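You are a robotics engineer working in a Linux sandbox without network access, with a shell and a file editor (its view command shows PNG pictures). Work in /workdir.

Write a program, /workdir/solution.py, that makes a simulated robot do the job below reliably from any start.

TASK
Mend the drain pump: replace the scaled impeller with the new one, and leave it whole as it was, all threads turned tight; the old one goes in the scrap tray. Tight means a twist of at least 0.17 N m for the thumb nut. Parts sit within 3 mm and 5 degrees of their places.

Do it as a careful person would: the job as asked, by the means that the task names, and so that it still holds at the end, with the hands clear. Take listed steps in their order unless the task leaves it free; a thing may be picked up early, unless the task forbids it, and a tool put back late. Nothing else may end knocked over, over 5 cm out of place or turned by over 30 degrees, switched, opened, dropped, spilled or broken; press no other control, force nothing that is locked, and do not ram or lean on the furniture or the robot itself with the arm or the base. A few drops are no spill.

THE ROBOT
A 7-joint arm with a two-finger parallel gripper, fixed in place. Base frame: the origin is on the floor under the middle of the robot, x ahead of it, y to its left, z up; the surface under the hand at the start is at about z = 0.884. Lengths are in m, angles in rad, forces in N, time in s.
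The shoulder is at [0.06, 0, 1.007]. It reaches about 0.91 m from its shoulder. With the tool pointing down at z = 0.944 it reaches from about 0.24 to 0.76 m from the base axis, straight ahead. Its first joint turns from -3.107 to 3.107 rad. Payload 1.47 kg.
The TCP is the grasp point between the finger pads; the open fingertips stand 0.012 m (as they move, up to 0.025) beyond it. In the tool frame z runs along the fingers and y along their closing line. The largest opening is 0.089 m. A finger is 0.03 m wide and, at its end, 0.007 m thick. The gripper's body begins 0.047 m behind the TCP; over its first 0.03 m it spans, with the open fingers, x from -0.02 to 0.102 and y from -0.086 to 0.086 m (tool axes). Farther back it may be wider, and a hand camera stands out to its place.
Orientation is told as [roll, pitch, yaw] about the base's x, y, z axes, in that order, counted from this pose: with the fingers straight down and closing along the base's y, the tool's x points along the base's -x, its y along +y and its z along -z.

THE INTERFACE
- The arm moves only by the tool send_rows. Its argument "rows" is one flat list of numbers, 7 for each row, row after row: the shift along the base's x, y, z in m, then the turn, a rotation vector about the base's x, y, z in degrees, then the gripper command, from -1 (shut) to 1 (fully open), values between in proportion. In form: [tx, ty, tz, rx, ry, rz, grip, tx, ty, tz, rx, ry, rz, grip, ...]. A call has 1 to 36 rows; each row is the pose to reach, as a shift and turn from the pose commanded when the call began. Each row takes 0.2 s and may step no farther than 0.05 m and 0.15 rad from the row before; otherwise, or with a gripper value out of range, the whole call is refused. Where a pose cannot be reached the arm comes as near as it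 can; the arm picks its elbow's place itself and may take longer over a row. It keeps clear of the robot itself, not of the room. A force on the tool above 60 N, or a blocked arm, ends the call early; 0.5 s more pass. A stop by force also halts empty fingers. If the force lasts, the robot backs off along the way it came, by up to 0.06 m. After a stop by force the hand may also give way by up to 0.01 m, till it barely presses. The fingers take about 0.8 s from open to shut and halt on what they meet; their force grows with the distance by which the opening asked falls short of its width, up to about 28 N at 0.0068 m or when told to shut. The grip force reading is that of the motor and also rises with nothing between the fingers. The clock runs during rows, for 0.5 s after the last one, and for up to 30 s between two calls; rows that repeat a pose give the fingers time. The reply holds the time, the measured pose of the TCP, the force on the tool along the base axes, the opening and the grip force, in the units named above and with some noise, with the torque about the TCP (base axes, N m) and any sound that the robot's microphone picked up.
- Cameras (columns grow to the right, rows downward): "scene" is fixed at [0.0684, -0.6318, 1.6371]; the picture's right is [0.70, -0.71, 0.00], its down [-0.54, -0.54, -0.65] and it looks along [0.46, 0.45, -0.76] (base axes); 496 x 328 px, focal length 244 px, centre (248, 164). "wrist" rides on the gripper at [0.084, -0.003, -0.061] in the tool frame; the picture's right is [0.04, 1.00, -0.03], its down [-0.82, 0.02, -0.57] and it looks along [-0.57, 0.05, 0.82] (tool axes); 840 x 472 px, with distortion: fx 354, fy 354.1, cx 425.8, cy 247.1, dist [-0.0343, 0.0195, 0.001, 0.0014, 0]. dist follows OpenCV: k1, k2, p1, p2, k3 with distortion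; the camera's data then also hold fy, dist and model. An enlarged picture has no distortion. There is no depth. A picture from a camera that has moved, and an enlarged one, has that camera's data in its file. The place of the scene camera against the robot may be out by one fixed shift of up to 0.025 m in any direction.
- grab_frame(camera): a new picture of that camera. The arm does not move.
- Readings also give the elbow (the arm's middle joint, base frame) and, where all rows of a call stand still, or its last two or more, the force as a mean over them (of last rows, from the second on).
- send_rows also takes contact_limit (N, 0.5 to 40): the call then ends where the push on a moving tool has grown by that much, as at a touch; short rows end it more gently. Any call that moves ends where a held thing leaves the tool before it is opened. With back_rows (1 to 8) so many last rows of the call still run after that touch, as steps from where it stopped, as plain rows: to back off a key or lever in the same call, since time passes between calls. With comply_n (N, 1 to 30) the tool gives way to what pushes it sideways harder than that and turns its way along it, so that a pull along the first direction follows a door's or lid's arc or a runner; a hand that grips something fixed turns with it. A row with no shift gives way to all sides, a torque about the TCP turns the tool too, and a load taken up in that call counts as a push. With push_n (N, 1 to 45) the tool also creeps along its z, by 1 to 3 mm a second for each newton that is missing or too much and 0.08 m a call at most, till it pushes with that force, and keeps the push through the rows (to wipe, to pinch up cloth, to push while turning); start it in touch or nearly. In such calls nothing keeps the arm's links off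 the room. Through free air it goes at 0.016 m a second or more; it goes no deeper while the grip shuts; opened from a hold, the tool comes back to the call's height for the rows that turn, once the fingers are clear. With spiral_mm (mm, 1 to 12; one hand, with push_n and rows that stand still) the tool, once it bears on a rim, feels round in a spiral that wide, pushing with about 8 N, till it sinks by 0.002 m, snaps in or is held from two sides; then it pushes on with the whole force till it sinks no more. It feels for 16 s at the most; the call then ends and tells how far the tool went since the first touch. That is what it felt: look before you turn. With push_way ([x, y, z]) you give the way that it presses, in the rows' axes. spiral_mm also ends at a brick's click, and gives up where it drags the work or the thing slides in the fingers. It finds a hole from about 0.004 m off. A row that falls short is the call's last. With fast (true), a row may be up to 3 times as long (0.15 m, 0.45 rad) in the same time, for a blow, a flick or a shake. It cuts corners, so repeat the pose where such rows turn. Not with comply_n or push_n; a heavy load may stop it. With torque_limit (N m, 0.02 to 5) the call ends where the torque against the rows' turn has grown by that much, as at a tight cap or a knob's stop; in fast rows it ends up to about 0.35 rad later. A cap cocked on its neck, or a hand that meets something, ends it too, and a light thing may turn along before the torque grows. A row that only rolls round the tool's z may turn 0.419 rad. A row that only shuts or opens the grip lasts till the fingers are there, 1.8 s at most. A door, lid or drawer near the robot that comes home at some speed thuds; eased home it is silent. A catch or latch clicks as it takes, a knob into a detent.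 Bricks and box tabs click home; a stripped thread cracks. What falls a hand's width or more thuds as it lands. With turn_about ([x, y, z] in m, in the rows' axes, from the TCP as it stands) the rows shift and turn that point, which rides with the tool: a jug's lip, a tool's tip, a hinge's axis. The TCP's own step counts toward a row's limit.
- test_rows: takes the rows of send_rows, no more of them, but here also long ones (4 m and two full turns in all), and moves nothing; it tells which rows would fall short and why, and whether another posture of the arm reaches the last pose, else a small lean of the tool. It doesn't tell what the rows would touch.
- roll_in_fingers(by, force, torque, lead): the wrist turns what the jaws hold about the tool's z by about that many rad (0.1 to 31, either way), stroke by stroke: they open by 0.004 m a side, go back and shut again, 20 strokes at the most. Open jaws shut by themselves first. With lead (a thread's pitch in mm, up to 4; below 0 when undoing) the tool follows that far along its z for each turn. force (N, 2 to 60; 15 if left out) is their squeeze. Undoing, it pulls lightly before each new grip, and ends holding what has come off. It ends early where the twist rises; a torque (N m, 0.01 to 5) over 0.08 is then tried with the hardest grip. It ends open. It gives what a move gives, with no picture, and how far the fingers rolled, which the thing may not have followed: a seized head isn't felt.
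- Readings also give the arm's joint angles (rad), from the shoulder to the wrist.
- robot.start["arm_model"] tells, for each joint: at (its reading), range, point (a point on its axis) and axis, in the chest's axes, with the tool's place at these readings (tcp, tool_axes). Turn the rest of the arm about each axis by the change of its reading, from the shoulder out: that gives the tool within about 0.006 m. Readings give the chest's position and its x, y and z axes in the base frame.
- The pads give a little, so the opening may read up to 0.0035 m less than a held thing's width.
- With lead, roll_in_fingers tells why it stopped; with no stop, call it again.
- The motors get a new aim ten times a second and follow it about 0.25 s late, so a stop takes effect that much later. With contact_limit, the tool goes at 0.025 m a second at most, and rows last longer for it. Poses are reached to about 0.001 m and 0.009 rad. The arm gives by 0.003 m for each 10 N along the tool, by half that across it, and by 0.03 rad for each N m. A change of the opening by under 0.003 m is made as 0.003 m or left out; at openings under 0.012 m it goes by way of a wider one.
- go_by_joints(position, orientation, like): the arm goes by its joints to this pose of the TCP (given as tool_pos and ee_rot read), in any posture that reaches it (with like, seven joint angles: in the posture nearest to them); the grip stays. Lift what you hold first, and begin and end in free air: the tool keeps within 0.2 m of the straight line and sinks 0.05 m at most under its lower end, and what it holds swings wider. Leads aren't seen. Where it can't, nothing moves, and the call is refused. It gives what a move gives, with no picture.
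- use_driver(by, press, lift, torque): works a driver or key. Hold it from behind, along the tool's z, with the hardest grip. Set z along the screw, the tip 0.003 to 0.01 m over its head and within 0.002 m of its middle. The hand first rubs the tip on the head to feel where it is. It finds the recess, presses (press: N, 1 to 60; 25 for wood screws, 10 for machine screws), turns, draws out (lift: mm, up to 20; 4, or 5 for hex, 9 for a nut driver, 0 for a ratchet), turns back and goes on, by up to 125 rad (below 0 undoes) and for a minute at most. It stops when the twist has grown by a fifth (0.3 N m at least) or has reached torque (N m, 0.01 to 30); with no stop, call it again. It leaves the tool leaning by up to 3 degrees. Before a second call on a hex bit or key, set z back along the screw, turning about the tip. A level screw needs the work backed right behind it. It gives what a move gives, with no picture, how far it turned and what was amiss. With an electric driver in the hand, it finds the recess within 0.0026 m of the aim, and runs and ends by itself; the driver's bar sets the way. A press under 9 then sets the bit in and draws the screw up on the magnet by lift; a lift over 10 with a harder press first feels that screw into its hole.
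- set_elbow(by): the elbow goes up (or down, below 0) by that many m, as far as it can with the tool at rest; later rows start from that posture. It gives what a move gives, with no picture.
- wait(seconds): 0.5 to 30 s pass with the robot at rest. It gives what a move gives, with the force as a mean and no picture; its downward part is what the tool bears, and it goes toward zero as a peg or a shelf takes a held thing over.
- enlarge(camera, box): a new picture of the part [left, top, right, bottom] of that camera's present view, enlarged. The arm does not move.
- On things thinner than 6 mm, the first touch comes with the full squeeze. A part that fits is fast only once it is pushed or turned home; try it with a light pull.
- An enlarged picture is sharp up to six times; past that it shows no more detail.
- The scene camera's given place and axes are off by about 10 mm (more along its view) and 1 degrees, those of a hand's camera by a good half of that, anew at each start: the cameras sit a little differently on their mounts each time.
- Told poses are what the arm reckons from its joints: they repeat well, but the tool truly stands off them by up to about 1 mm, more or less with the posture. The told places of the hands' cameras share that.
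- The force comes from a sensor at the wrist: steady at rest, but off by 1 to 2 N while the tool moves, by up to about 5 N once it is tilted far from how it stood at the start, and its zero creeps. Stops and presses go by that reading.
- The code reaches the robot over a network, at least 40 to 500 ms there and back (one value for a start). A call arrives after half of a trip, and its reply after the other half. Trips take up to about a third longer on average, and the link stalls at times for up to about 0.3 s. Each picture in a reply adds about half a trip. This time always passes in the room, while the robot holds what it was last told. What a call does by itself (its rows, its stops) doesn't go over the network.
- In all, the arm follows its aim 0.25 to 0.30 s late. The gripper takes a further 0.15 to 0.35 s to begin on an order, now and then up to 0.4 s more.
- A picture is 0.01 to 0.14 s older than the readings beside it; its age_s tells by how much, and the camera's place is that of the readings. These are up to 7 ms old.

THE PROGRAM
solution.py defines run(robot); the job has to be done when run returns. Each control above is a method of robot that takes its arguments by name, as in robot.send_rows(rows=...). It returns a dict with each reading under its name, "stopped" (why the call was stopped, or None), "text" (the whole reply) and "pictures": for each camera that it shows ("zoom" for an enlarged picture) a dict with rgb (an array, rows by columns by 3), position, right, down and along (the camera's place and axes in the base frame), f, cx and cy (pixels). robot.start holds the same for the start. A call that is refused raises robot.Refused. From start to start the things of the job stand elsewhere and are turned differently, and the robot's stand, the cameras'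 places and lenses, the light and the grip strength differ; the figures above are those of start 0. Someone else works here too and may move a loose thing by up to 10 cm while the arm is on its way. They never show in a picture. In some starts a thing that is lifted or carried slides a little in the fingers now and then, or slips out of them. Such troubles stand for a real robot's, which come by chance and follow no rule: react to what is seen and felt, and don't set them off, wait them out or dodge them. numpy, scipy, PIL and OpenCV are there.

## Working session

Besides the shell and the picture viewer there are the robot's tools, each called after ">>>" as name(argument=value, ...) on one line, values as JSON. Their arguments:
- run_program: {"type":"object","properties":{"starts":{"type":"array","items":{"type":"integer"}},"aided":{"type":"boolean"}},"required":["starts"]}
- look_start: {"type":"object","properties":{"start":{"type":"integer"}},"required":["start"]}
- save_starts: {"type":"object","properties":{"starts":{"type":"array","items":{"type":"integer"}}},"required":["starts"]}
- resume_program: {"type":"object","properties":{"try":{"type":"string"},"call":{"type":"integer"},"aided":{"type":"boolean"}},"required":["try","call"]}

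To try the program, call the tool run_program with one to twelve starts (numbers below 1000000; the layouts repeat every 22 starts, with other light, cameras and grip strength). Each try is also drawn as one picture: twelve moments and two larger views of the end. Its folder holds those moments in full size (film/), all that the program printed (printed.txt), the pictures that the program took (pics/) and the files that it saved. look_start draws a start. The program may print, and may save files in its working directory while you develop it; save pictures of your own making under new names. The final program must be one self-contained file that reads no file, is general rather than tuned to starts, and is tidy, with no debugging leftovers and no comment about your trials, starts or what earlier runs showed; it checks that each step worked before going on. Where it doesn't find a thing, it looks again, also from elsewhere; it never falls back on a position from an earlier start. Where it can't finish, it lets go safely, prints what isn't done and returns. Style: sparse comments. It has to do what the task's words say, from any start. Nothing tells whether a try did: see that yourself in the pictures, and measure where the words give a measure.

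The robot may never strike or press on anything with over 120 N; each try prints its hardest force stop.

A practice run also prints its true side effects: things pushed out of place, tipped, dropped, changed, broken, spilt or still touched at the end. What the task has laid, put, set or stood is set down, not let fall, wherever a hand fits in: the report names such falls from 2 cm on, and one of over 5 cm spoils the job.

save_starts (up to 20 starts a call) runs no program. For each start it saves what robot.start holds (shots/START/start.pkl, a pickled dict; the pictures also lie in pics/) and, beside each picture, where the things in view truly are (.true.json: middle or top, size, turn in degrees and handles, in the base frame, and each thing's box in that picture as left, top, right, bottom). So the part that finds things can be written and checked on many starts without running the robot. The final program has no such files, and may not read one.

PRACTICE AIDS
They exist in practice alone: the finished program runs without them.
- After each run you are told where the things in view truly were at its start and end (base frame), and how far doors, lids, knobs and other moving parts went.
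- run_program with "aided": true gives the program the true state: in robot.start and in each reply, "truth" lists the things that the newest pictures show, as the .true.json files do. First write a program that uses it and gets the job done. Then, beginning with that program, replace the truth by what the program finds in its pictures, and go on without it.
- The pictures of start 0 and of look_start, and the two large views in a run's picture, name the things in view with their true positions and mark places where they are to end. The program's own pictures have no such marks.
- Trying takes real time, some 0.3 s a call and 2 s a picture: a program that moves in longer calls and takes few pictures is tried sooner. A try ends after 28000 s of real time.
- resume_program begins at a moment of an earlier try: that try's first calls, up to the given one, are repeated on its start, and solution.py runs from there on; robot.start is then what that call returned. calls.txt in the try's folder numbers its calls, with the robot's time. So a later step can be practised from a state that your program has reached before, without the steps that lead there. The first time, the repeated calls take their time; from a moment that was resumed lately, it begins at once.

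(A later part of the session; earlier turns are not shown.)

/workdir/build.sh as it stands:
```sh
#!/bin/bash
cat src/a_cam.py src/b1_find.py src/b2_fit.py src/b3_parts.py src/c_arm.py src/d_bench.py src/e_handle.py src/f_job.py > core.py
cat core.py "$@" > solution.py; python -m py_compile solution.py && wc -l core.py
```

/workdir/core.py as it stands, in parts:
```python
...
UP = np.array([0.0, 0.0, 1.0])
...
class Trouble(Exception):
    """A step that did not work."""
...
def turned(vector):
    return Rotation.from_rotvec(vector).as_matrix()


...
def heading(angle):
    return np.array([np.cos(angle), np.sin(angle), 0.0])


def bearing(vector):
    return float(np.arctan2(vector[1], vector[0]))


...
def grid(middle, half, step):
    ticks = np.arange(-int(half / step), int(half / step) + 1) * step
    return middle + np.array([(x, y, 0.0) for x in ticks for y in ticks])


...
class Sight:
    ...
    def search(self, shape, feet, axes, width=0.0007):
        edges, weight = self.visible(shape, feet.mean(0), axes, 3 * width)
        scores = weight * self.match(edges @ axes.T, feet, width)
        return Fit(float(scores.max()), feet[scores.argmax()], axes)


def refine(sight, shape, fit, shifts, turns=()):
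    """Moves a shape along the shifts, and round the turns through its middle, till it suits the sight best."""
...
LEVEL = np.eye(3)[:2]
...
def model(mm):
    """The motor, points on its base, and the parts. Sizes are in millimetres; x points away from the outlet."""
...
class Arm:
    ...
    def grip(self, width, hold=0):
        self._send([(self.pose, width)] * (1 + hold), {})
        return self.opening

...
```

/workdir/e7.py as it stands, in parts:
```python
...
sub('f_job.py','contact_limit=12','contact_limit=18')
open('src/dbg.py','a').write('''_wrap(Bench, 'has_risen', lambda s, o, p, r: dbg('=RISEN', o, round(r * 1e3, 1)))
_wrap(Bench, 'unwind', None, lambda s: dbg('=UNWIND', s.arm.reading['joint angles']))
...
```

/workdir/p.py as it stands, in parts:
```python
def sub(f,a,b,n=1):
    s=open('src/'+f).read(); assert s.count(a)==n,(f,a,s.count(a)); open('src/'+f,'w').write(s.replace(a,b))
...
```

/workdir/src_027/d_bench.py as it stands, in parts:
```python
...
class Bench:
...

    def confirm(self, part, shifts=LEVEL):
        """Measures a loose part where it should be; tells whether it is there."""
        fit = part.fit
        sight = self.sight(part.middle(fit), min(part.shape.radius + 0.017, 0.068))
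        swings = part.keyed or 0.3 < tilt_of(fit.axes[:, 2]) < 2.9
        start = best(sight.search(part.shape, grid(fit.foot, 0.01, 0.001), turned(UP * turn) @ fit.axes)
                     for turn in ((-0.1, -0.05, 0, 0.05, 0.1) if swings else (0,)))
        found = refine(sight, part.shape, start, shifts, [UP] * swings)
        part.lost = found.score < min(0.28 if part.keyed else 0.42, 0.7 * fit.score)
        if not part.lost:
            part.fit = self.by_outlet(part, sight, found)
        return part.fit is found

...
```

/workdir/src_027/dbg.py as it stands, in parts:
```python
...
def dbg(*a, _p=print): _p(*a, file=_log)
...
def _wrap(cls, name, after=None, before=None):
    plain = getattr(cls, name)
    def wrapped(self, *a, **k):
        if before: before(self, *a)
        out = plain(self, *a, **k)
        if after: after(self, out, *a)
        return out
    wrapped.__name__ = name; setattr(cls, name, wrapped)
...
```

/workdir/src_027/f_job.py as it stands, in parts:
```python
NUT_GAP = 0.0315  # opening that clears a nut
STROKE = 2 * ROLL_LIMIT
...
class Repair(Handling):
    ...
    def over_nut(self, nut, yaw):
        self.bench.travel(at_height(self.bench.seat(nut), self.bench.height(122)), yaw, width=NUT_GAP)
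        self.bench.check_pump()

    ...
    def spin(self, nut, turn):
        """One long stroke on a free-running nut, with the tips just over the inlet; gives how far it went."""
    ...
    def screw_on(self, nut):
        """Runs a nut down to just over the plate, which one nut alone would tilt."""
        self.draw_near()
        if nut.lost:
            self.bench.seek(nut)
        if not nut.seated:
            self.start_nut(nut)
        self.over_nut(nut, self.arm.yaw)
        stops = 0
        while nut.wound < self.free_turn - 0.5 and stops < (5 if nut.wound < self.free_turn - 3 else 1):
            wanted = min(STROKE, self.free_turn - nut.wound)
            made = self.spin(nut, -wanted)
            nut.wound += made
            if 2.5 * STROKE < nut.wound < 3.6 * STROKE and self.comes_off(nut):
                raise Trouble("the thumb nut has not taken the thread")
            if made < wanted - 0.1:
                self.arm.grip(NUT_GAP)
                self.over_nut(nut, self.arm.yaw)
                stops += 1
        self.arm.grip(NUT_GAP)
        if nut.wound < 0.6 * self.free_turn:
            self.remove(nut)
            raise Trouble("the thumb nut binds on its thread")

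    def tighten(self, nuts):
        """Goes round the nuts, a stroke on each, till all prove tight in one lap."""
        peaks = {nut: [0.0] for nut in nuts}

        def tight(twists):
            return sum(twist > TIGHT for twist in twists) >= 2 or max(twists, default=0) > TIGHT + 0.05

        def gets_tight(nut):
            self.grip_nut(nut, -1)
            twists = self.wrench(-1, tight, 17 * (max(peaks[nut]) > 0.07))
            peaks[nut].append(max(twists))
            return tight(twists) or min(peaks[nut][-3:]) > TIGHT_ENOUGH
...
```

```bash
cd /workdir && python - <<'E'
from p import *
sub('d_bench.py','''    def confirm(self, part, shifts=LEVEL):''','''    def tilted_by(self, nut):
        """Whether the nut has tipped the plate over the housing's rim."""
        shape, seat = model(self.mm)[2][3].shape, self.seat(self.plate)
        sight, way = self.sight(seat, 0.062), heading(bearing(self.seat(nut) - seat))

        def score(tilt):
            tipped, rim = turned(tilt * np.cross(UP, way)), 26 * self.mm * way
            start = sight.search(shape, grid(seat + rim - tipped @ rim, 0.002, 0.0005), tipped @ self.pump.axes)
            return refine(sight, shape, start, LEVEL, UP).score

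        return max((0, 0.02, 0.045, 0.07), key=score) > 0.03

    def confirm(self, part, shifts=LEVEL):'''.replace('model(self.mm)[2][3].shape','self.plate.shape'))
sub('f_job.py','''            raise Trouble("the thumb nut binds on its thread")
''','''            raise Trouble("the thumb nut binds on its thread")
        self.level_plate(nut)

    def level_plate(self, nut):
        """Backs off a nut that has been run down too far."""
        for _ in range(2):
            self.over_nut(nut, self.arm.yaw)
            if not self.bench.tilted_by(nut):
                break
            nut.wound -= self.spin(nut, STROKE)
            self.free_turn = min(self.free_turn, nut.wound)
            self.arm.grip(NUT_GAP)
''')
open('src/dbg.py','a').write("_wrap(Bench, 'tilted_by', lambda s, o, n: dbg('=TILTED', o))\n")
E
./build.sh; W=120 ./lg.sh 031_start212 513 516; n=$(./ev.sh 031_start238 0 900 TROUBLE | cut -d' ' -f1); W=120 ./lg.sh 031_start238 $((n-4)) $((n+2)); ./ev.sh 031_start238 $n $((n+25)) "CROSS|CONFIRM"
```

```text
1830 core.py
#513 t1134 spin f p 545.7 -424.6 997.2 y-1.26 F 0.4 -0.1 0.6 Tz -0.01 o 31.6 g0
#514 t1136 grip p 545.8 -424.3 998.6 y-1.26 M -0.1 -0.1 2.1 Tz -0.01 o 0.0 g23 stopped in row 1: the held thing left the
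=TROUBLE the fingers have missed the thumb nut
#515 t1137 let_go p 545.7 -424.5 1007.4 y-1.26 F 0.3 0.2 0.3 Tz 0.00 o 0.0 g23
#516 t1143 get_to f p 334.5 -247.7 1169.2 y-0.34 M 0.5 0.0 0.5 Tz -0.01 o 88.7 g0
#410 t737 get_to {cl8} p 241.9 -354.4 917.3 y1.00 M 0.5 0.5 -0.1 Tz -0.01 o 46.0 g0
=CONFIRM clamp pla True 0.52 [242.4 -355.1 877.5] y-62.5 t0.0 floor -8.4
#412 t739 pick p 242.2 -354.9 900.0 y1.00 F 0.2 0.7 -0.4 Tz 0.00 o 46.0 g0
#413 t740 lower {cl3.0} p 242.5 -355.2 884.3 y1.00 F 0.4 0.7 -0.1 Tz 0.00 o 46.0 g0
#414 t742 grip p 242.5 -355.2 884.3 y1.00 M 0.3 0.7 -0.2 Tz 0.00 o 0.0 g23
=TROUBLE the fingers have missed the clamp plate
#415 t744 let_go p 242.1 -355.0 1004.7 y1.00 F 0.4 0.7 0.1 Tz -0.01 o 0.0 g22
#416 t747 get_to f p 309.8 -220.6 1169.1 y-0.33 M 0.5 0.9 -0.2 Tz -0.01 o 88.9 g0
422 CROSS clamp pla 0.46 [291.8 -289.8 875.4] y-62.1 t0.0 at [-215 -44 -1] true d[1 -6 0] t0
425 CONFIRM clamp pla True 0.38 [289.5 -289.9 875.4] y-61.6 t0.0 floor -10.4
```

```bash
cd /workdir && ./build.sh && wc -l solution.py && awk 'length>120' solution.py && timeout 550 python fuzz.py 6 2>&1 | tail -20
```

```text
1830 core.py
1830 solution.py
345 calls The pump is mended.

(0, 'The pump is mended.') 2
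(0.01, 'The pump is mended.') 2
(0.03, 'The pump is mended.') 1
(0.06, 'The pump is mended.') 1
[('go get_to travel withdraw', 18), ('go get_to travel over_nut', 12), ('go get_to travel pick', 8), ('go pick take fetch', 8), ('go flower close_on pick', 4)]
```

```bash
cd /workdir && diff -u src_027/d_bench.py src/d_bench.py; diff -u src_027/f_job.py src/f_job.py; for f in src/*.py; do cmp -s $f src_027/$(basename $f) || echo differs $f; done
```

```text
--- src_027/d_bench.py	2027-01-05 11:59:01.036639409 +0000
+++ src/d_bench.py	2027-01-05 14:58:25.592209351 +0000
@@ -210,6 +210,18 @@
                          for up in (0, rise))
         return risen.score > stayed.score
 
+    def tilted_by(self, nut):
+        """Whether the nut has tipped the plate over the housing's rim."""
+        shape, seat = self.plate.shape, self.seat(self.plate)
+        sight, way = self.sight(seat, 0.062), heading(bearing(self.seat(nut) - seat))
+
+        def score(tilt):
+            tipped, rim = turned(tilt * np.cross(UP, way)), 26 * self.mm * way
+            start = sight.search(shape, grid(seat + rim - tipped @ rim, 0.002, 0.0005), tipped @ self.pump.axes)
+            return refine(sight, shape, start, LEVEL, UP).score
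+
+        return max((0, 0.02, 0.045, 0.07), key=score) > 0.03
+
     def confirm(self, part, shifts=LEVEL):
         """Measures a loose part where it should be; tells whether it is there."""
         fit = part.fit
--- src_027/f_job.py	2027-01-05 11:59:01.036722189 +0000
+++ src/f_job.py	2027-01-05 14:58:25.592719471 +0000
@@ -379,6 +379,17 @@
         if nut.wound < 0.6 * self.free_turn:
             self.remove(nut)
             raise Trouble("the thumb nut binds on its thread")
+        self.level_plate(nut)
+
+    def level_plate(self, nut):
+        """Backs off a nut that has been run down too far."""
+        for _ in range(2):
+            self.over_nut(nut, self.arm.yaw)
+            if not self.bench.tilted_by(nut):
+                break
+            nut.wound -= self.spin(nut, STROKE)
+            self.free_turn = min(self.free_turn, nut.wound)
+            self.arm.grip(NUT_GAP)
 
     def tighten(self, nuts):
         """Goes round the nuts, a stroke on each, till all prove tight in one lap."""
differs src/d_bench.py
differs src/dbg.py
differs src/f_job.py
```

```bash
cd /workdir && cat src/f_job.py
```

```text
NUT_GAP = 0.0315  # opening that clears a nut
STROKE = 2 * ROLL_LIMIT
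PITCH = 0.0007 / (2 * np.pi)  # rise of a nut for each radian
TIGHT, TIGHT_ENOUGH = 0.28, 0.21  # N m


class Repair(Handling):
    """The steps of the job. Each can be begun anew after a mishap."""

    free_turn = 0.0  # of a nut from the tip of its stud to short of the plate, as learnt in undoing them

    def steps(self):
        bench = self.bench
        return [
            ("find the new impeller", bench.seek, bench.new),
            *((f"take off the {part.name}", self.remove, part)
              for part in (*bench.nuts, bench.plate, bench.housing, bench.cap)),
            ("put the scaled impeller in the scrap tray", self.scrap, bench.old),
            ("clear the motor of loose parts", self.clear_motor, (*bench.nuts, bench.cap)),
            *((f"fit the {part.name}", self.refit, part)
              for part in (bench.new, bench.cap, bench.housing, bench.plate)),
            *(("screw on the thumb nut", self.screw_on, nut) for nut in bench.nuts),
            ("turn the thumb nuts tight", self.tighten, bench.nuts),
            ("put the pump back in its place", self.put_back, bench.home)]

    def attempt(self, step, thing):
        for tries_left in reversed(range(10)):
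            try:
                self.let_go()
                if isinstance(thing, Part) and thing not in self.bench.parts:
                    return None
                self.bench.survey()
                return step(thing)
            except (Trouble, self.arm.robot.Refused) as trouble:
                if not tries_left:
                    raise
                print(f"Trying again: {trouble}")

    def over_shaft(self, width):
        """Looks at the pump from over its middle, with the fingers clear of the studs."""
        bench = self.bench
        bench.travel(at_height(bench.pump.foot, bench.height(122)), self.shaft_yaw(), width=width)
        bench.check_pump()

    def shaft_yaw(self):
        return self.arm.yaw_like(bearing(self.bench.pump.axes[:, 0]), 2 * np.pi / 3, 1.05, self.bench.pump.foot)

    def slide_pump(self, goal):
        """Slides the pump over the board by its outlet."""
        bench, arm = self.bench, self.arm
        self.over_shaft(0.04)
        pump, handle = bench.pump, np.array([-54, 0, 52]) * bench.mm
        tips, turn = pump.foot + pump.axes @ handle, bearing(pump.axes.T @ goal.axes[:, 0])
        yaw = arm.yaw_like(bearing(-pump.axes[:, 0]), 2 * np.pi, 0, tips)
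        bench.travel(at_height(tips, bench.height(85)), yaw)
        if arm.lower(tips, 4, 0.005) or arm.grip(0, 2) < 0.012:
            raise Trouble("the fingers have missed the outlet")
        way = [dict(to=pump.foot + share * (goal.foot - pump.foot) + turned(UP * share * turn) @ pump.axes @ handle
                    + UP * 0.0012, yaw=yaw + share * turn, step=0.004, turn=0.05) for share in np.linspace(0, 1, 7)]
        arm.go(*way, contact_limit=18)
        arm.go(dict(to=arm.tip, hold=2))
        arm.grip(0.04)
        shift = at_height(arm.tip - way[-1]["to"], 0)
        bench.pump = goal._replace(foot=goal.foot + shift)
        self.over_shaft(0.04)

    def draw_near(self):
        """Slides the pump toward the robot if the upright hand does not reach over all its nuts."""
        bench = self.bench
        far = max((bench.seat(nut) for nut in bench.nuts), key=lambda seat: apart(seat, SHOULDER))
        beyond = apart(far, SHOULDER) - reach(bench.height(124))
        if beyond < 0:
            return
        goal = bench.pump._replace(foot=bench.pump.foot - outward(far) * (beyond + 0.008))
        for part in bench.parts:
            if not part.seated and part is not bench.old and apart(part.fit.foot, goal.foot) < 0.115:
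                bench.room = np.minimum(bench.room, bench.plan.distance(goal.foot) - 0.11)
                self.take(part)
                self.park()
        self.slide_pump(goal)

    def put_back(self, home):
        def within(distance, angle):
            pump = self.bench.pump
            return apart(pump.foot, home.foot) < distance and abs(bearing(pump.axes.T @ home.axes[:, 0])) < angle

        for _ in range(3):
            if not within(0.002, 0.035):
                self.slide_pump(home)
        if not within(0.02, 0.2):
            raise Trouble("the pump does not slide back")

    def pry_cap(self):
        """Levers up a cap that holds more than the motor weighs, with a finger resting on a stud."""
        bench, arm = self.bench, self.arm
        arm.grip(bench.cap.grip[1] + MARGIN)
        self.over_shaft(arm.width)
        yaw, pivot = self.shaft_yaw() + 0.35, at_height(bench.pump.foot, bench.height(79))

        def leaning(angle, up=0.0):
            lean = pitched(yaw, angle)
            return dict(to=pivot + UP * up + 0.007 * tool_axes(yaw, lean)[:, 2], yaw=yaw, lean=lean, hold=2)

        arm.go(leaning(0.55, 0.035), leaning(0.55, 0.02))
        arm.go(dict(leaning(0.55), step=0.003), contact_limit=3)
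        arm.grip(0, 2)
        for angle in np.arange(0.57, 1.0, 0.02):
            arm.go(leaning(angle))
            if "pop" in arm.reading["text"] or np.linalg.norm(arm.force) > 25:
                break
        arm.grip(bench.cap.grip[1] + MARGIN)
        arm.go(dict(to=arm.aim + UP * 0.03, step=0.01))

    def take_off(self, part):
        """Lifts a part off the middle of the pump."""
        bench, arm = self.bench, self.arm
        for _ in range(3):
            self.over_shaft(part.grip[1] + MARGIN)
            tips = bench.seat(part) + UP * part.grip[0]
            arm.go(dict(to=bench.seat(part) + 2 * part.shape.middle + UP * 0.008, yaw=self.shaft_yaw(), hold=2))
            arm.tare()
            self.close_on(part, tips, part.grip[1])
            tips = arm.tip
            if self.draw_off(part, 0.008, 20):
                if part is bench.plate and bench.has_risen(bench.housing, arm.tip[2] - tips[2]):
                    arm.lower(tips)
                    bench.note_clinging()
                    raise Trouble("the clamp plate clings to the housing")
                return self.lift_clear(part, arm.tip[2] - tips[2])
            if part is not bench.cap:
                break
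            self.pry_cap()
        raise Trouble(f"the {part.name} does not come off")

    def lift_clear(self, part, risen):
        bench, arm = self.bench, self.arm
        bench.note_held(part, bench.pump._replace(foot=bench.seat(part) + UP * risen))
        arm.go(dict(to=arm.aim + UP * max(part.entry + 0.003 - risen, 0), step=0.004),
               dict(to=in_reach(arm.aim + UP * (part.entry + 0.015 - risen)), step=0.008, hold=2))
        bench.place_pump(self.inspect(0.066 if part.keyed else 0.045))

    def over_nut(self, nut, yaw):
        self.bench.travel(at_height(self.bench.seat(nut), self.bench.height(122)), yaw, width=NUT_GAP)
        self.bench.check_pump()

    def grip_nut(self, nut, way):
        """Grips a nut by its whole head, with room for a short stroke that way."""
        bench, arm = self.bench, self.arm
        yaw = arm.yaw_like(bearing(bench.seat(nut) - bench.pump.foot), np.pi, 0, bench.seat(nut)) - way * 0.45
        self.over_nut(nut, yaw)
        tips = at_height(bench.seat(nut), bench.height(101.5))
        arm.go(dict(to=tips + UP * 0.014, hold=2))
        arm.tare()
        self.close_on(nut, tips, nut.grip[1])

    def wrench(self, way, enough, force=0):
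        """Turns the nut in small steps, pressing the pump onto the board once it resists. Gives the twists felt."""
        arm = self.arm
        arm.press(force)
        twists, turn, strained = [], 0.0, 0.0
        while turn < 0.88 and strained < 0.36 and not enough(twists):
            if not force and max(twists, default=0) > 0.07:
                force = 14
                arm.press(force)
            step = 0.05 if max(twists[-3:], default=1) > 0.15 else 0.1 if force else 0.14
            arm.go(dict(yaw=arm.yaw + way * step))
            twists.append(-way * arm.twist)
            turn, strained = turn + step, strained + step * (twists[-1] > 0.17)
        arm.press(0)
        arm.grip(NUT_GAP)
        return twists

    def spin(self, nut, turn):
        """One long stroke on a free-running nut, with the tips just over the inlet; gives how far it went."""
        arm, tips = self.arm, at_height(self.bench.seat(nut), self.bench.height(104) + 0.0016)
        yaw = arm.yaw_for(np.sign(turn) * ROLL_LIMIT, tips)
        arm.go(dict(width=NUT_GAP, hold=1), dict(to=tips), dict(yaw=yaw), fast=True)
        arm.tare()
        self.pinch(nut, nut.grip[1], 0)
        arm.go(dict(to=tips + UP * turn * 0.0001, yaw=yaw + turn), fast=True, torque_limit=0.13)
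        return abs(arm.yaw - yaw)

    def comes_off(self, nut):
        """Tries the gripped nut with a light pull, and lifts it away if it is off the thread."""
        off = self.draw_off(nut, 0.003, nut.weight)
        if off:
            self.lift_clear(nut, 0.0033 + PITCH * self.free_turn)
        return off

    def unscrew(self, nut):
        def loose(twists):
            return len(twists) >= 4 and max(twists[-4:]) < 0.1

        self.draw_near()
        undone = 0.0
        for _ in range(8):
            self.grip_nut(nut, 1)
            if self.comes_off(nut):
                return
            running = loose(self.wrench(1, loose))
            while running and undone < 18 * STROKE:
                made = self.spin(nut, STROKE)
                undone, running = undone + made, made > STROKE - 0.1
                if running and self.comes_off(nut):
                    return
                self.free_turn = max(self.free_turn, undone - 0.8)
            self.arm.grip(NUT_GAP)
        raise Trouble("the thumb nut does not come off")

    def take(self, part):
        if part.lost:
            self.bench.seek(part)
        if not part.seated:
            self.pick(part)
        elif part in self.bench.nuts:
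            self.unscrew(part)
        else:
            self.take_off(part)

    def fetch(self, part):
        """Takes a loose part squarely, standing it up first if need be."""
        for _ in range(6):
            self.take(part)
            if self.square():
                return
            self.park()
        raise Trouble(f"the {part.name} cannot be taken squarely")

    def remove(self, part):
        """Sets a part aside. One that has fallen into a tight corner is left there till the motor is bare."""
        if part.lost:
            self.bench.seek(part)
        if part.seated or part.keyed or not self.bench.old.seated or self.choose_grasp(part)[1] > 0.0005:
            self.take(part)
            self.park()
        if part.lost:
            self.bench.seek(part)

    def clear_motor(self, parts):
        for part in parts:
            if part.seated or apart(part.fit.foot, self.bench.pump.foot) < 0.07:
                self.remove(part)

    def scrap(self, part):
        bench, arm = self.bench, self.arm
        if bench.tray is None and not any(bench.place_tray(view) for view in bench.views()):
            raise Trouble("the scrap tray is not to be seen")
        self.take(part)
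        middle = bench.tray.mean(0)
        yaw = max((arm.yaw_for(roll, middle) for roll in (-2.5, 2.5)),
                  key=lambda yaw: heading(yaw) @ (bench.pump.foot - middle))
        bench.travel(at_height(middle, bench.safe_height()), yaw)
        if not bench.place_tray(arm.look()):
            bench.tray = None
            raise Trouble("the scrap tray is not where it was")
        middle = at_height(bench.tray.mean(0), bench.board + 0.004)
        place = middle - 0.008 * outward(middle)
        self.set_down(place, yaw, lean_to_reach(place + UP * 0.04))
        bench.travel(at_height(middle, bench.safe_height()), yaw)
        bench.place_tray(arm.look())
        if part.lost:
            bench.seek(part)
        if apart(part.middle(part.fit), bench.tray.mean(0)) > 0.045:
            raise Trouble("the scaled impeller lies beside the tray")

    def line_up(self, goal):
        """Brings the foot of the held part to this point, and turns a keyed one like the motor."""
        bench, arm, part = self.bench, self.arm, self.bench.held
        for gain in (1.0, 0.8, 0.6, 0.6):
            fit = bench.pose(part)
            turn = bearing(fit.axes.T @ bench.pump.axes[:, 0]) * part.keyed
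            if gain < 1 and apart(goal, fit.foot) < 0.0004 and abs(turn) < 0.01:
                break
            arm.go(dict(to=arm.aim + gain * (goal - fit.foot), yaw=arm.yaw + gain * turn, step=0.006, hold=2))

    def insert(self, part, play):
        """Fetches a part and slips it over its pin, till it is within the play of its seat."""
        bench, arm = self.bench, self.arm
        self.fetch(part)
        seat = bench.seat(part)
        yaw = arm.yaw_for(-ROLL_LIMIT, seat) if part in bench.nuts else self.shaft_yaw()
        if part.keyed:
            turn = bearing(bench.pose(part).axes.T @ bench.pump.axes[:, 0])
            yaw = arm.yaw_like(arm.yaw + turn, 2 * np.pi, 0, seat)
        bench.travel(seat + UP * (part.entry + 0.012 + bench.hold.foot[2]), yaw)
        for nudge in ((0, 0), (0, 0), (1, 0), (-1, 0), (0, 1), (0, -1)):
            sight = self.inspect(0.066 if part.keyed else 0.042)
            if not self.square():
                raise Trouble(f"the {part.name} has shifted in the fingers")
            if not bench.place_pump(sight):
                self.park()
                self.over_shaft(0.06)
                raise Trouble("the pump was not where it had been")
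            seat = bench.seat(part)
            self.line_up(seat + UP * (part.entry + 0.002) + arm.axes[:, :2] @ nudge * 0.0011)
            arm.tare()
            home = arm.aim + UP * (seat - bench.pose(part).foot)[2]
            arm.lower(home - UP * 0.002, 4 if part.keyed else 2)
            if part.push and bench.pose(part).foot[2] - seat[2] < 0.006:
                arm.press(part.push)
                arm.go(dict(hold=3))
            self.require_hold()
            if bench.pose(part).foot[2] - seat[2] < play:
                return
            arm.go(dict(to=in_reach(home + UP * (part.entry + 0.008)), step=0.004, hold=2))
        raise Trouble(f"the {part.name} does not go on")

    def snap_home(self, cap):
        """Presses on the cap with shut fingers, ever harder, till it is heard or felt to snap in."""
        arm, top = self.arm, self.bench.seat(cap) + 2 * cap.shape.middle
        arm.grip(0.003)
        arm.go(dict(to=top + UP * 0.01, hold=2))
        arm.tare()
        if not arm.lower(top - UP * 0.004):
            raise Trouble("the shaft cap is not on its shaft")
        heights = []
        for force in (10, 17, 24, 31, 38, 44, 49):
            arm.press(force)
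            heights.append(arm.tip[2])
            snapped = "snap" in arm.heard or (heights[0] - heights[-1] > 0.0012 and heights[-1] < top[2] + 0.0004)
            if snapped:
                break
        arm.press(0)
        arm.go(dict(to=top + UP * 0.01), dict(to=top + UP * 0.025, width=0.04, hold=2))
        if not snapped:
            raise Trouble("the shaft cap does not snap in")

    def refit(self, part):
        bench, arm = self.bench, self.arm
        arm.heard = ""
        self.insert(part, 0.0036 if part is bench.cap else 0.0024)
        self.release()
        if part is bench.cap:
            self.snap_home(part)
        part.seated, part.lost = True, False
        sight = bench.sight(part.middle(bench.pose(part)), 0.055)
        bench.place_pump(sight)
        start = sight.search(part.shape, grid(bench.seat(part), 0.006, 0.001), bench.pump.axes)
        fit = bench.by_outlet(part, sight, refine(sight, part.shape, start, LEVEL))
        if fit.score < 0.24 or apart(fit.foot, bench.seat(part)) > 0.0016 or not bench.on_seat(part, fit):
            part.fit, part.seated, part.lost = fit, False, True
            raise Trouble(f"the {part.name} does not sit right")

    def start_nut(self, nut):
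        """Sets a nut on its stud and gives it the first stroke, round its own axis."""
        bench, arm = self.bench, self.arm
        self.insert(nut, max(0.0022 + PITCH * self.free_turn, 0.0062))
        axis = at_height(bench.pose(nut).foot, max(arm.aim[2], bench.height(104) + 0.0012))
        offset, yaw = at_height(arm.tip - axis, 0), arm.yaw
        arm.go(*(dict(to=axis + turned(UP * turn) @ offset, yaw=yaw + turn) for turn in np.linspace(0, -STROKE, 8)),
               fast=True, torque_limit=0.13)
        self.require_hold()
        bench.note_lost(nut)
        nut.seated, nut.lost, nut.wound = True, False, yaw - arm.yaw
        arm.grip(NUT_GAP)

    def screw_on(self, nut):
        """Runs a nut down to just over the plate, which one nut alone would tilt."""
        self.draw_near()
        if nut.lost:
            self.bench.seek(nut)
        if not nut.seated:
            self.start_nut(nut)
        self.over_nut(nut, self.arm.yaw)
        stops = 0
        while nut.wound < self.free_turn - 0.5 and stops < (5 if nut.wound < self.free_turn - 3 else 1):
            wanted = min(STROKE, self.free_turn - nut.wound)
            made = self.spin(nut, -wanted)
            nut.wound += made
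            if 2.5 * STROKE < nut.wound < 3.6 * STROKE and self.comes_off(nut):
                raise Trouble("the thumb nut has not taken the thread")
            if made < wanted - 0.1:
                self.arm.grip(NUT_GAP)
                self.over_nut(nut, self.arm.yaw)
                stops += 1
        self.arm.grip(NUT_GAP)
        if nut.wound < 0.6 * self.free_turn:
            self.remove(nut)
            raise Trouble("the thumb nut binds on its thread")
        self.level_plate(nut)

    def level_plate(self, nut):
        """Backs off a nut that has been run down too far."""
        for _ in range(2):
            self.over_nut(nut, self.arm.yaw)
            if not self.bench.tilted_by(nut):
                break
            nut.wound -= self.spin(nut, STROKE)
            self.free_turn = min(self.free_turn, nut.wound)
            self.arm.grip(NUT_GAP)

    def tighten(self, nuts):
        """Goes round the nuts, a stroke on each, till all prove tight in one lap."""
        peaks = {nut: [0.0] for nut in nuts}

        def tight(twists):
            return sum(twist > TIGHT for twist in twists) >= 2 or max(twists, default=0) > TIGHT + 0.05

        def gets_tight(nut):
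            self.grip_nut(nut, -1)
            twists = self.wrench(-1, tight, 17 * (max(peaks[nut]) > 0.07))
            peaks[nut].append(max(twists))
            return tight(twists) or min(peaks[nut][-3:]) > TIGHT_ENOUGH

        for nut in nuts:
            if not nut.seated:
                self.screw_on(nut)
        slack = nuts
        for _ in range(36):
            whole_lap = len(slack) == len(nuts)
            slack = [nut for nut in slack if not gets_tight(nut)]
            if whole_lap and not slack and all(seen[-2] > TIGHT_ENOUGH for seen in peaks.values()):
                return self.over_shaft(0.06)
            slack = slack or nuts
        raise Trouble("the thumb nuts do not get tight")


def run(robot):
    repair, left = None, [("find the pump and replace its impeller",)]
    try:
        repair = Repair(Bench(Arm(robot)))
        left = repair.steps()
        while left:
            repair.attempt(*left[0][1:])
            left.pop(0)
        print("The pump is mended.")
    except Exception as trouble:
        print(f"Giving up: {trouble}. Not done: {'; '.join(step[0] for step in left)}.")
    for _ in range(3 if repair else 0):
        try:
            repair.let_go()
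            return repair.bench.withdraw()
        except (Trouble, robot.Refused) as trouble:
            print(f"The hand is not clear yet: {trouble}")
```

```bash
cd /workdir && cat src/dbg.py; ls src; cat ev.sh; cat build.sh
```

```text
import pickle as _pk, time as _tm, sys as _sys, traceback as _tb
np.set_printoptions(precision=4, suppress=True, linewidth=200)
_log = open('log.txt', 'w', buffering=1)
def dbg(*a, _p=print): _p(*a, file=_log)
def _f(fit): return '%.2f [%.1f %.1f %.1f] y%.1f t%.1f' % (fit.score, *fit.foot * 1e3, np.degrees(bearing(fit.axes[:, 0])), np.degrees(tilt_of(fit.axes[:, 2])))
def _state(b):
    if b is None or not hasattr(b, 'home'): return None
    return dict(mm=b.mm, board=b.board, pump=tuple(b.pump), home=tuple(b.home), tray=b.tray, held=b.parts.index(b.held) if b.held else None, hold=b.hold and tuple(b.hold), parts=[(p.seated, p.lost, p.fit and tuple(p.fit)) for p in b.parts])
class Spy:
    def __init__(s, r):
        s.r = r; s.start = r.start; s.Refused = r.Refused; s.n = 0; s.truth = r.start.get('truth'); s.arm = None; s.bench = None
    def __getattr__(s, name):
        def call(**kw):
            f = _sys._getframe(1); names = []
            while f and f.f_code.co_name not in ('run', 'attempt'):
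                me = f.f_locals.get('self')
                if isinstance(me, Bench): s.bench = me
                if isinstance(me, Arm): s.arm = me
                if f.f_code.co_name not in ('go', '_send', '_send1', 'look', 'look_at', 'sight', 'wrapped') and not f.f_code.co_name.startswith('<'): names.append(f.f_code.co_name)
                f = f.f_back
            try: r = getattr(s.r, name)(**kw)
            except s.Refused as e:
                dbg('REFUSED', name, e); raise
            s.n += 1; who = '<'.join(names[:2])
            if r.get('pictures'):
                s.truth = r.get('truth'); pic = list(r['pictures'].values())[0]
                small = dict(pic, rgb=cv2.imencode('.png', pic['rgb'])[1])
                _pk.dump(dict(pic=small, truth=s.truth, tag=who, tip=s.arm.tip, axes=s.arm.axes, corr=s.arm.correction, opening=s.arm.opening, reading={k: v for k, v in s.arm.reading.items() if k not in ('pictures', 'truth')}, info=_state(s.bench)), open('v%04d.pkl' % s.n, 'wb'))
                dbg('#%d' % s.n, name, who)
            else:
                o = {k: v for k, v in kw.items() if k not in ('rows', 'like', 'position', 'orientation')}
                extra = [l[:110] for l in r['text'].split('\n') if not l.startswith(('t:', 'tool_pos', 'ee_rot', 'wrist_f', 'mean f', 'ft_t', 'opening', 'grip_f', 'joint', 'elbow', 'chest'))]
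                dbg('#%d t%.0f' % (s.n, r['t']), who, '' if name == 'send_rows' else name, o or '', 'p %.1f %.1f %.1f' % tuple(np.array(r['tool_pos']) * 1e3 - [0, 0, 24.4]), 'r %.3f %.3f %.2f' % tuple(r['ee_rot']),
                    ('M' if 'mean force' in r else 'F') + ' %.1f %.1f %.1f' % tuple(r.get('mean force', r['wrist_force'])), 'Tz %.2f' % r['ft_torque'][2], 'o %.1f g%.0f' % (r['opening'] * 1e3, r['grip_force']), 'q %.1f %.2f' % (r['joint angles'][2], r['joint angles'][6]), *extra)
            return r
        return call
    def tr(s, *names):
        dbg('   TRUTH', *['%s %s y%d t%d;' % (t['name'], t['centre'], t['yaw'], t['tilt']) for t in s.truth or [] if t['name'] in names])
def _wrap(cls, name, after=None, before=None):
    plain = getattr(cls, name)
    def wrapped(self, *a, **k):
        if before: before(self, *a)
        out = plain(self, *a, **k)
        if after: after(self, out, *a)
        return out
    wrapped.__name__ = name; setattr(cls, name, wrapped)
_wrap(Trouble, '__init__', lambda s, o, m: dbg('=TROUBLE', m))
_wrap(Bench, '__init__', lambda s, o, a: dbg('=BENCH', round(s.mm * 1e3, 4), round(s.board, 4), a.correction, _f(s.pump)))
_wrap(Bench, 'place_pump', lambda s, o, *a: dbg('=PUMP', o, _f(s.pump._replace(foot=s.pump.foot - s.home.foot, axes=s.home.axes.T @ s.pump.axes))))
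_wrap(Bench, 'confirm', lambda s, o, p, *a: dbg('=CONFIRM', p.name[:9], o, _f(p.fit), 'floor %.1f' % ((p.fit.foot[2] - s.board) * 1e3)))
_wrap(Bench, 'glimpse', lambda s, o, p, *a: dbg('=GLIMPSE', p.name[:9], _f(o[1][0])))
def _true(b, p, fit):
    T = [t for t in b.arm.robot.truth or [] if t['name'] == p.name]
    if not T: return 'no truth'
    t = min(T, key=lambda t: np.linalg.norm(t['centre'] - p.middle(fit)))
    return 'true d[%d %d %d] t%d' % (*np.round((t['centre'] - p.middle(fit)) * 1e3), t['tilt'])
_wrap(Bench, 'cross_check', lambda s, o, p, *a: dbg('=CROSS', p.name[:9], _f(o), 'at [%d %d %d]' % tuple(1e3 * s.pump.axes.T @ (p.middle(o) - s.pump.foot)), _true(s, p, o)))
_wrap(Bench, 'place_tray', lambda s, o, *a: o or dbg('=TRAY missed'))
_wrap(Handling, 'inspect', lambda s, o, *a: dbg('=HOLD', s.bench.held.name[:9], _f(s.bench.hold)))
_wrap(Handling, 'choose_grasp', lambda s, o, p: dbg('=GRASP', o[0].offset, 'roll %.2f' % (s.arm.yaw_for(0, p.fit.foot) - o[0].yaw), o[0].lean, 'w %.1f gap %.1f cost %.2f room %.1f' % (1e3 * o[0].width, 1e3 * o[0].gap, o[0].cost, 1e3 * o[1])))
_wrap(Handling, 'release', None, lambda s: dbg('=RELEASE', s.bench.held.name[:9], 'from seat', ((s.bench.pose(s.bench.held).foot - s.bench.seat(s.bench.held)) * 1e3).round(1), 'push %.1f' % s.arm.push))
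_wrap(Repair, 'insert', lambda s, o, p, *a: dbg('=INSERTED', p.name[:9], ((s.bench.pose(p).foot - s.bench.seat(p)) * 1e3).round(1)))
_wrap(Repair, 'line_up', lambda s, o, g: dbg('=LINED', ((s.bench.pose(s.bench.held).foot - g) * 1e3).round(1)))
_wrap(Repair, 'wrench', lambda s, o, way, *a: dbg('=WRENCH', np.argmin([apart(s.bench.seat(n), s.arm.tip) for n in s.bench.nuts]), way, *['%d' % round(t * 100) for t in o]))
_wrap(Repair, 'attempt', None, lambda s, step, thing: dbg('=STEP', step.__name__, getattr(thing, 'name', '')))
_run = run
def run(robot):
    try: _run(Spy(robot))
    except Exception: dbg('=CRASH', _tb.format_exc()); print('CRASH')
_wrap(Repair, 'snap_home', lambda s, o, c: dbg('=SNAP', repr(s.arm.heard[:40]), 'top %.1f' % (1e3 * (s.bench.seat(c) + 2 * c.shape.middle)[2])))
_wrap(Repair, 'screw_on', lambda s, o, n: dbg('=WOUND %.1f' % n.wound))
_wrap(Bench, 'has_risen', lambda s, o, p, r: dbg('=RISEN', o, round(r * 1e3, 1)))
_wrap(Bench, 'unwind', None, lambda s: dbg('=UNWIND', s.arm.reading['joint angles']))
_wrap(Bench, 'tilted_by', lambda s, o, n: dbg('=TILTED', o))
a_cam.py
b1_find.py
b2_fit.py
b3_parts.py
c_arm.py
d_bench.py
dbg.py
e_handle.py
f_job.py
old_b2.py
old_c_arm.py
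x_bind.py
x_cycle.py
x_drop.py
x_elbow.py
x_nut.py
x_pop.py
x_pry.py
x_stuck.py
x_tight.py
#!/bin/bash
# ev.sh run [from to] [pattern]: event lines with call numbers
awk -v a=${2:-0} -v b=${3:-99999} '/^#/{n=substr($1,2)+0} /^=|^REF/&&n>=a&&n<=b{print n, substr($0,2)}' runs/$1/log.txt | grep -E "${4:-.}" | sed 's/  */ /g' | cut -c1-${W:-130}
#!/bin/bash
cat src/a_cam.py src/b1_find.py src/b2_fit.py src/b3_parts.py src/c_arm.py src/d_bench.py src/e_handle.py src/f_job.py > core.py
cat core.py "$@" > solution.py; python -m py_compile solution.py && wc -l core.py
```

```bash
cd /workdir && cat > src/x_far.py <<'EOF'

def _inflate(s, o, *a):
    extra = (0, 4, 8, 12)[int(abs(s.bench.home.foot[0]) * 1e5) % 4]
    dbg('=INFLATE', extra, round(s.free_turn, 1))
    s.free_turn += extra
_wrap(Repair, 'clear_motor', _inflate)
EOF
./build.sh src/dbg.py src/x_far.py && timeout 300 python fuzz2.py 1 2>&1 | tail -5; ls runs | tail -5
```

```text
1830 core.py
341 calls The pump is mended.
done

(0, 'The pump is mended.') 1
[]
031_start243
031_start255
031_start262
031_start274
031_start277
```

```bash
cd /workdir && tail -8 solution.py && ls runs | tail -3
```

```text
_wrap(Bench, 'unwind', None, lambda s: dbg('=UNWIND', s.arm.reading['joint angles']))
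_wrap(Bench, 'tilted_by', lambda s, o, n: dbg('=TILTED', o))

def _inflate(s, o, *a):
    extra = (0, 4, 8, 12)[int(abs(s.bench.home.foot[0]) * 1e5) % 4]
    dbg('=INFLATE', extra, round(s.free_turn, 1))
    s.free_turn += extra
_wrap(Repair, 'clear_motor', _inflate)
031_start262
031_start274
031_start277
```

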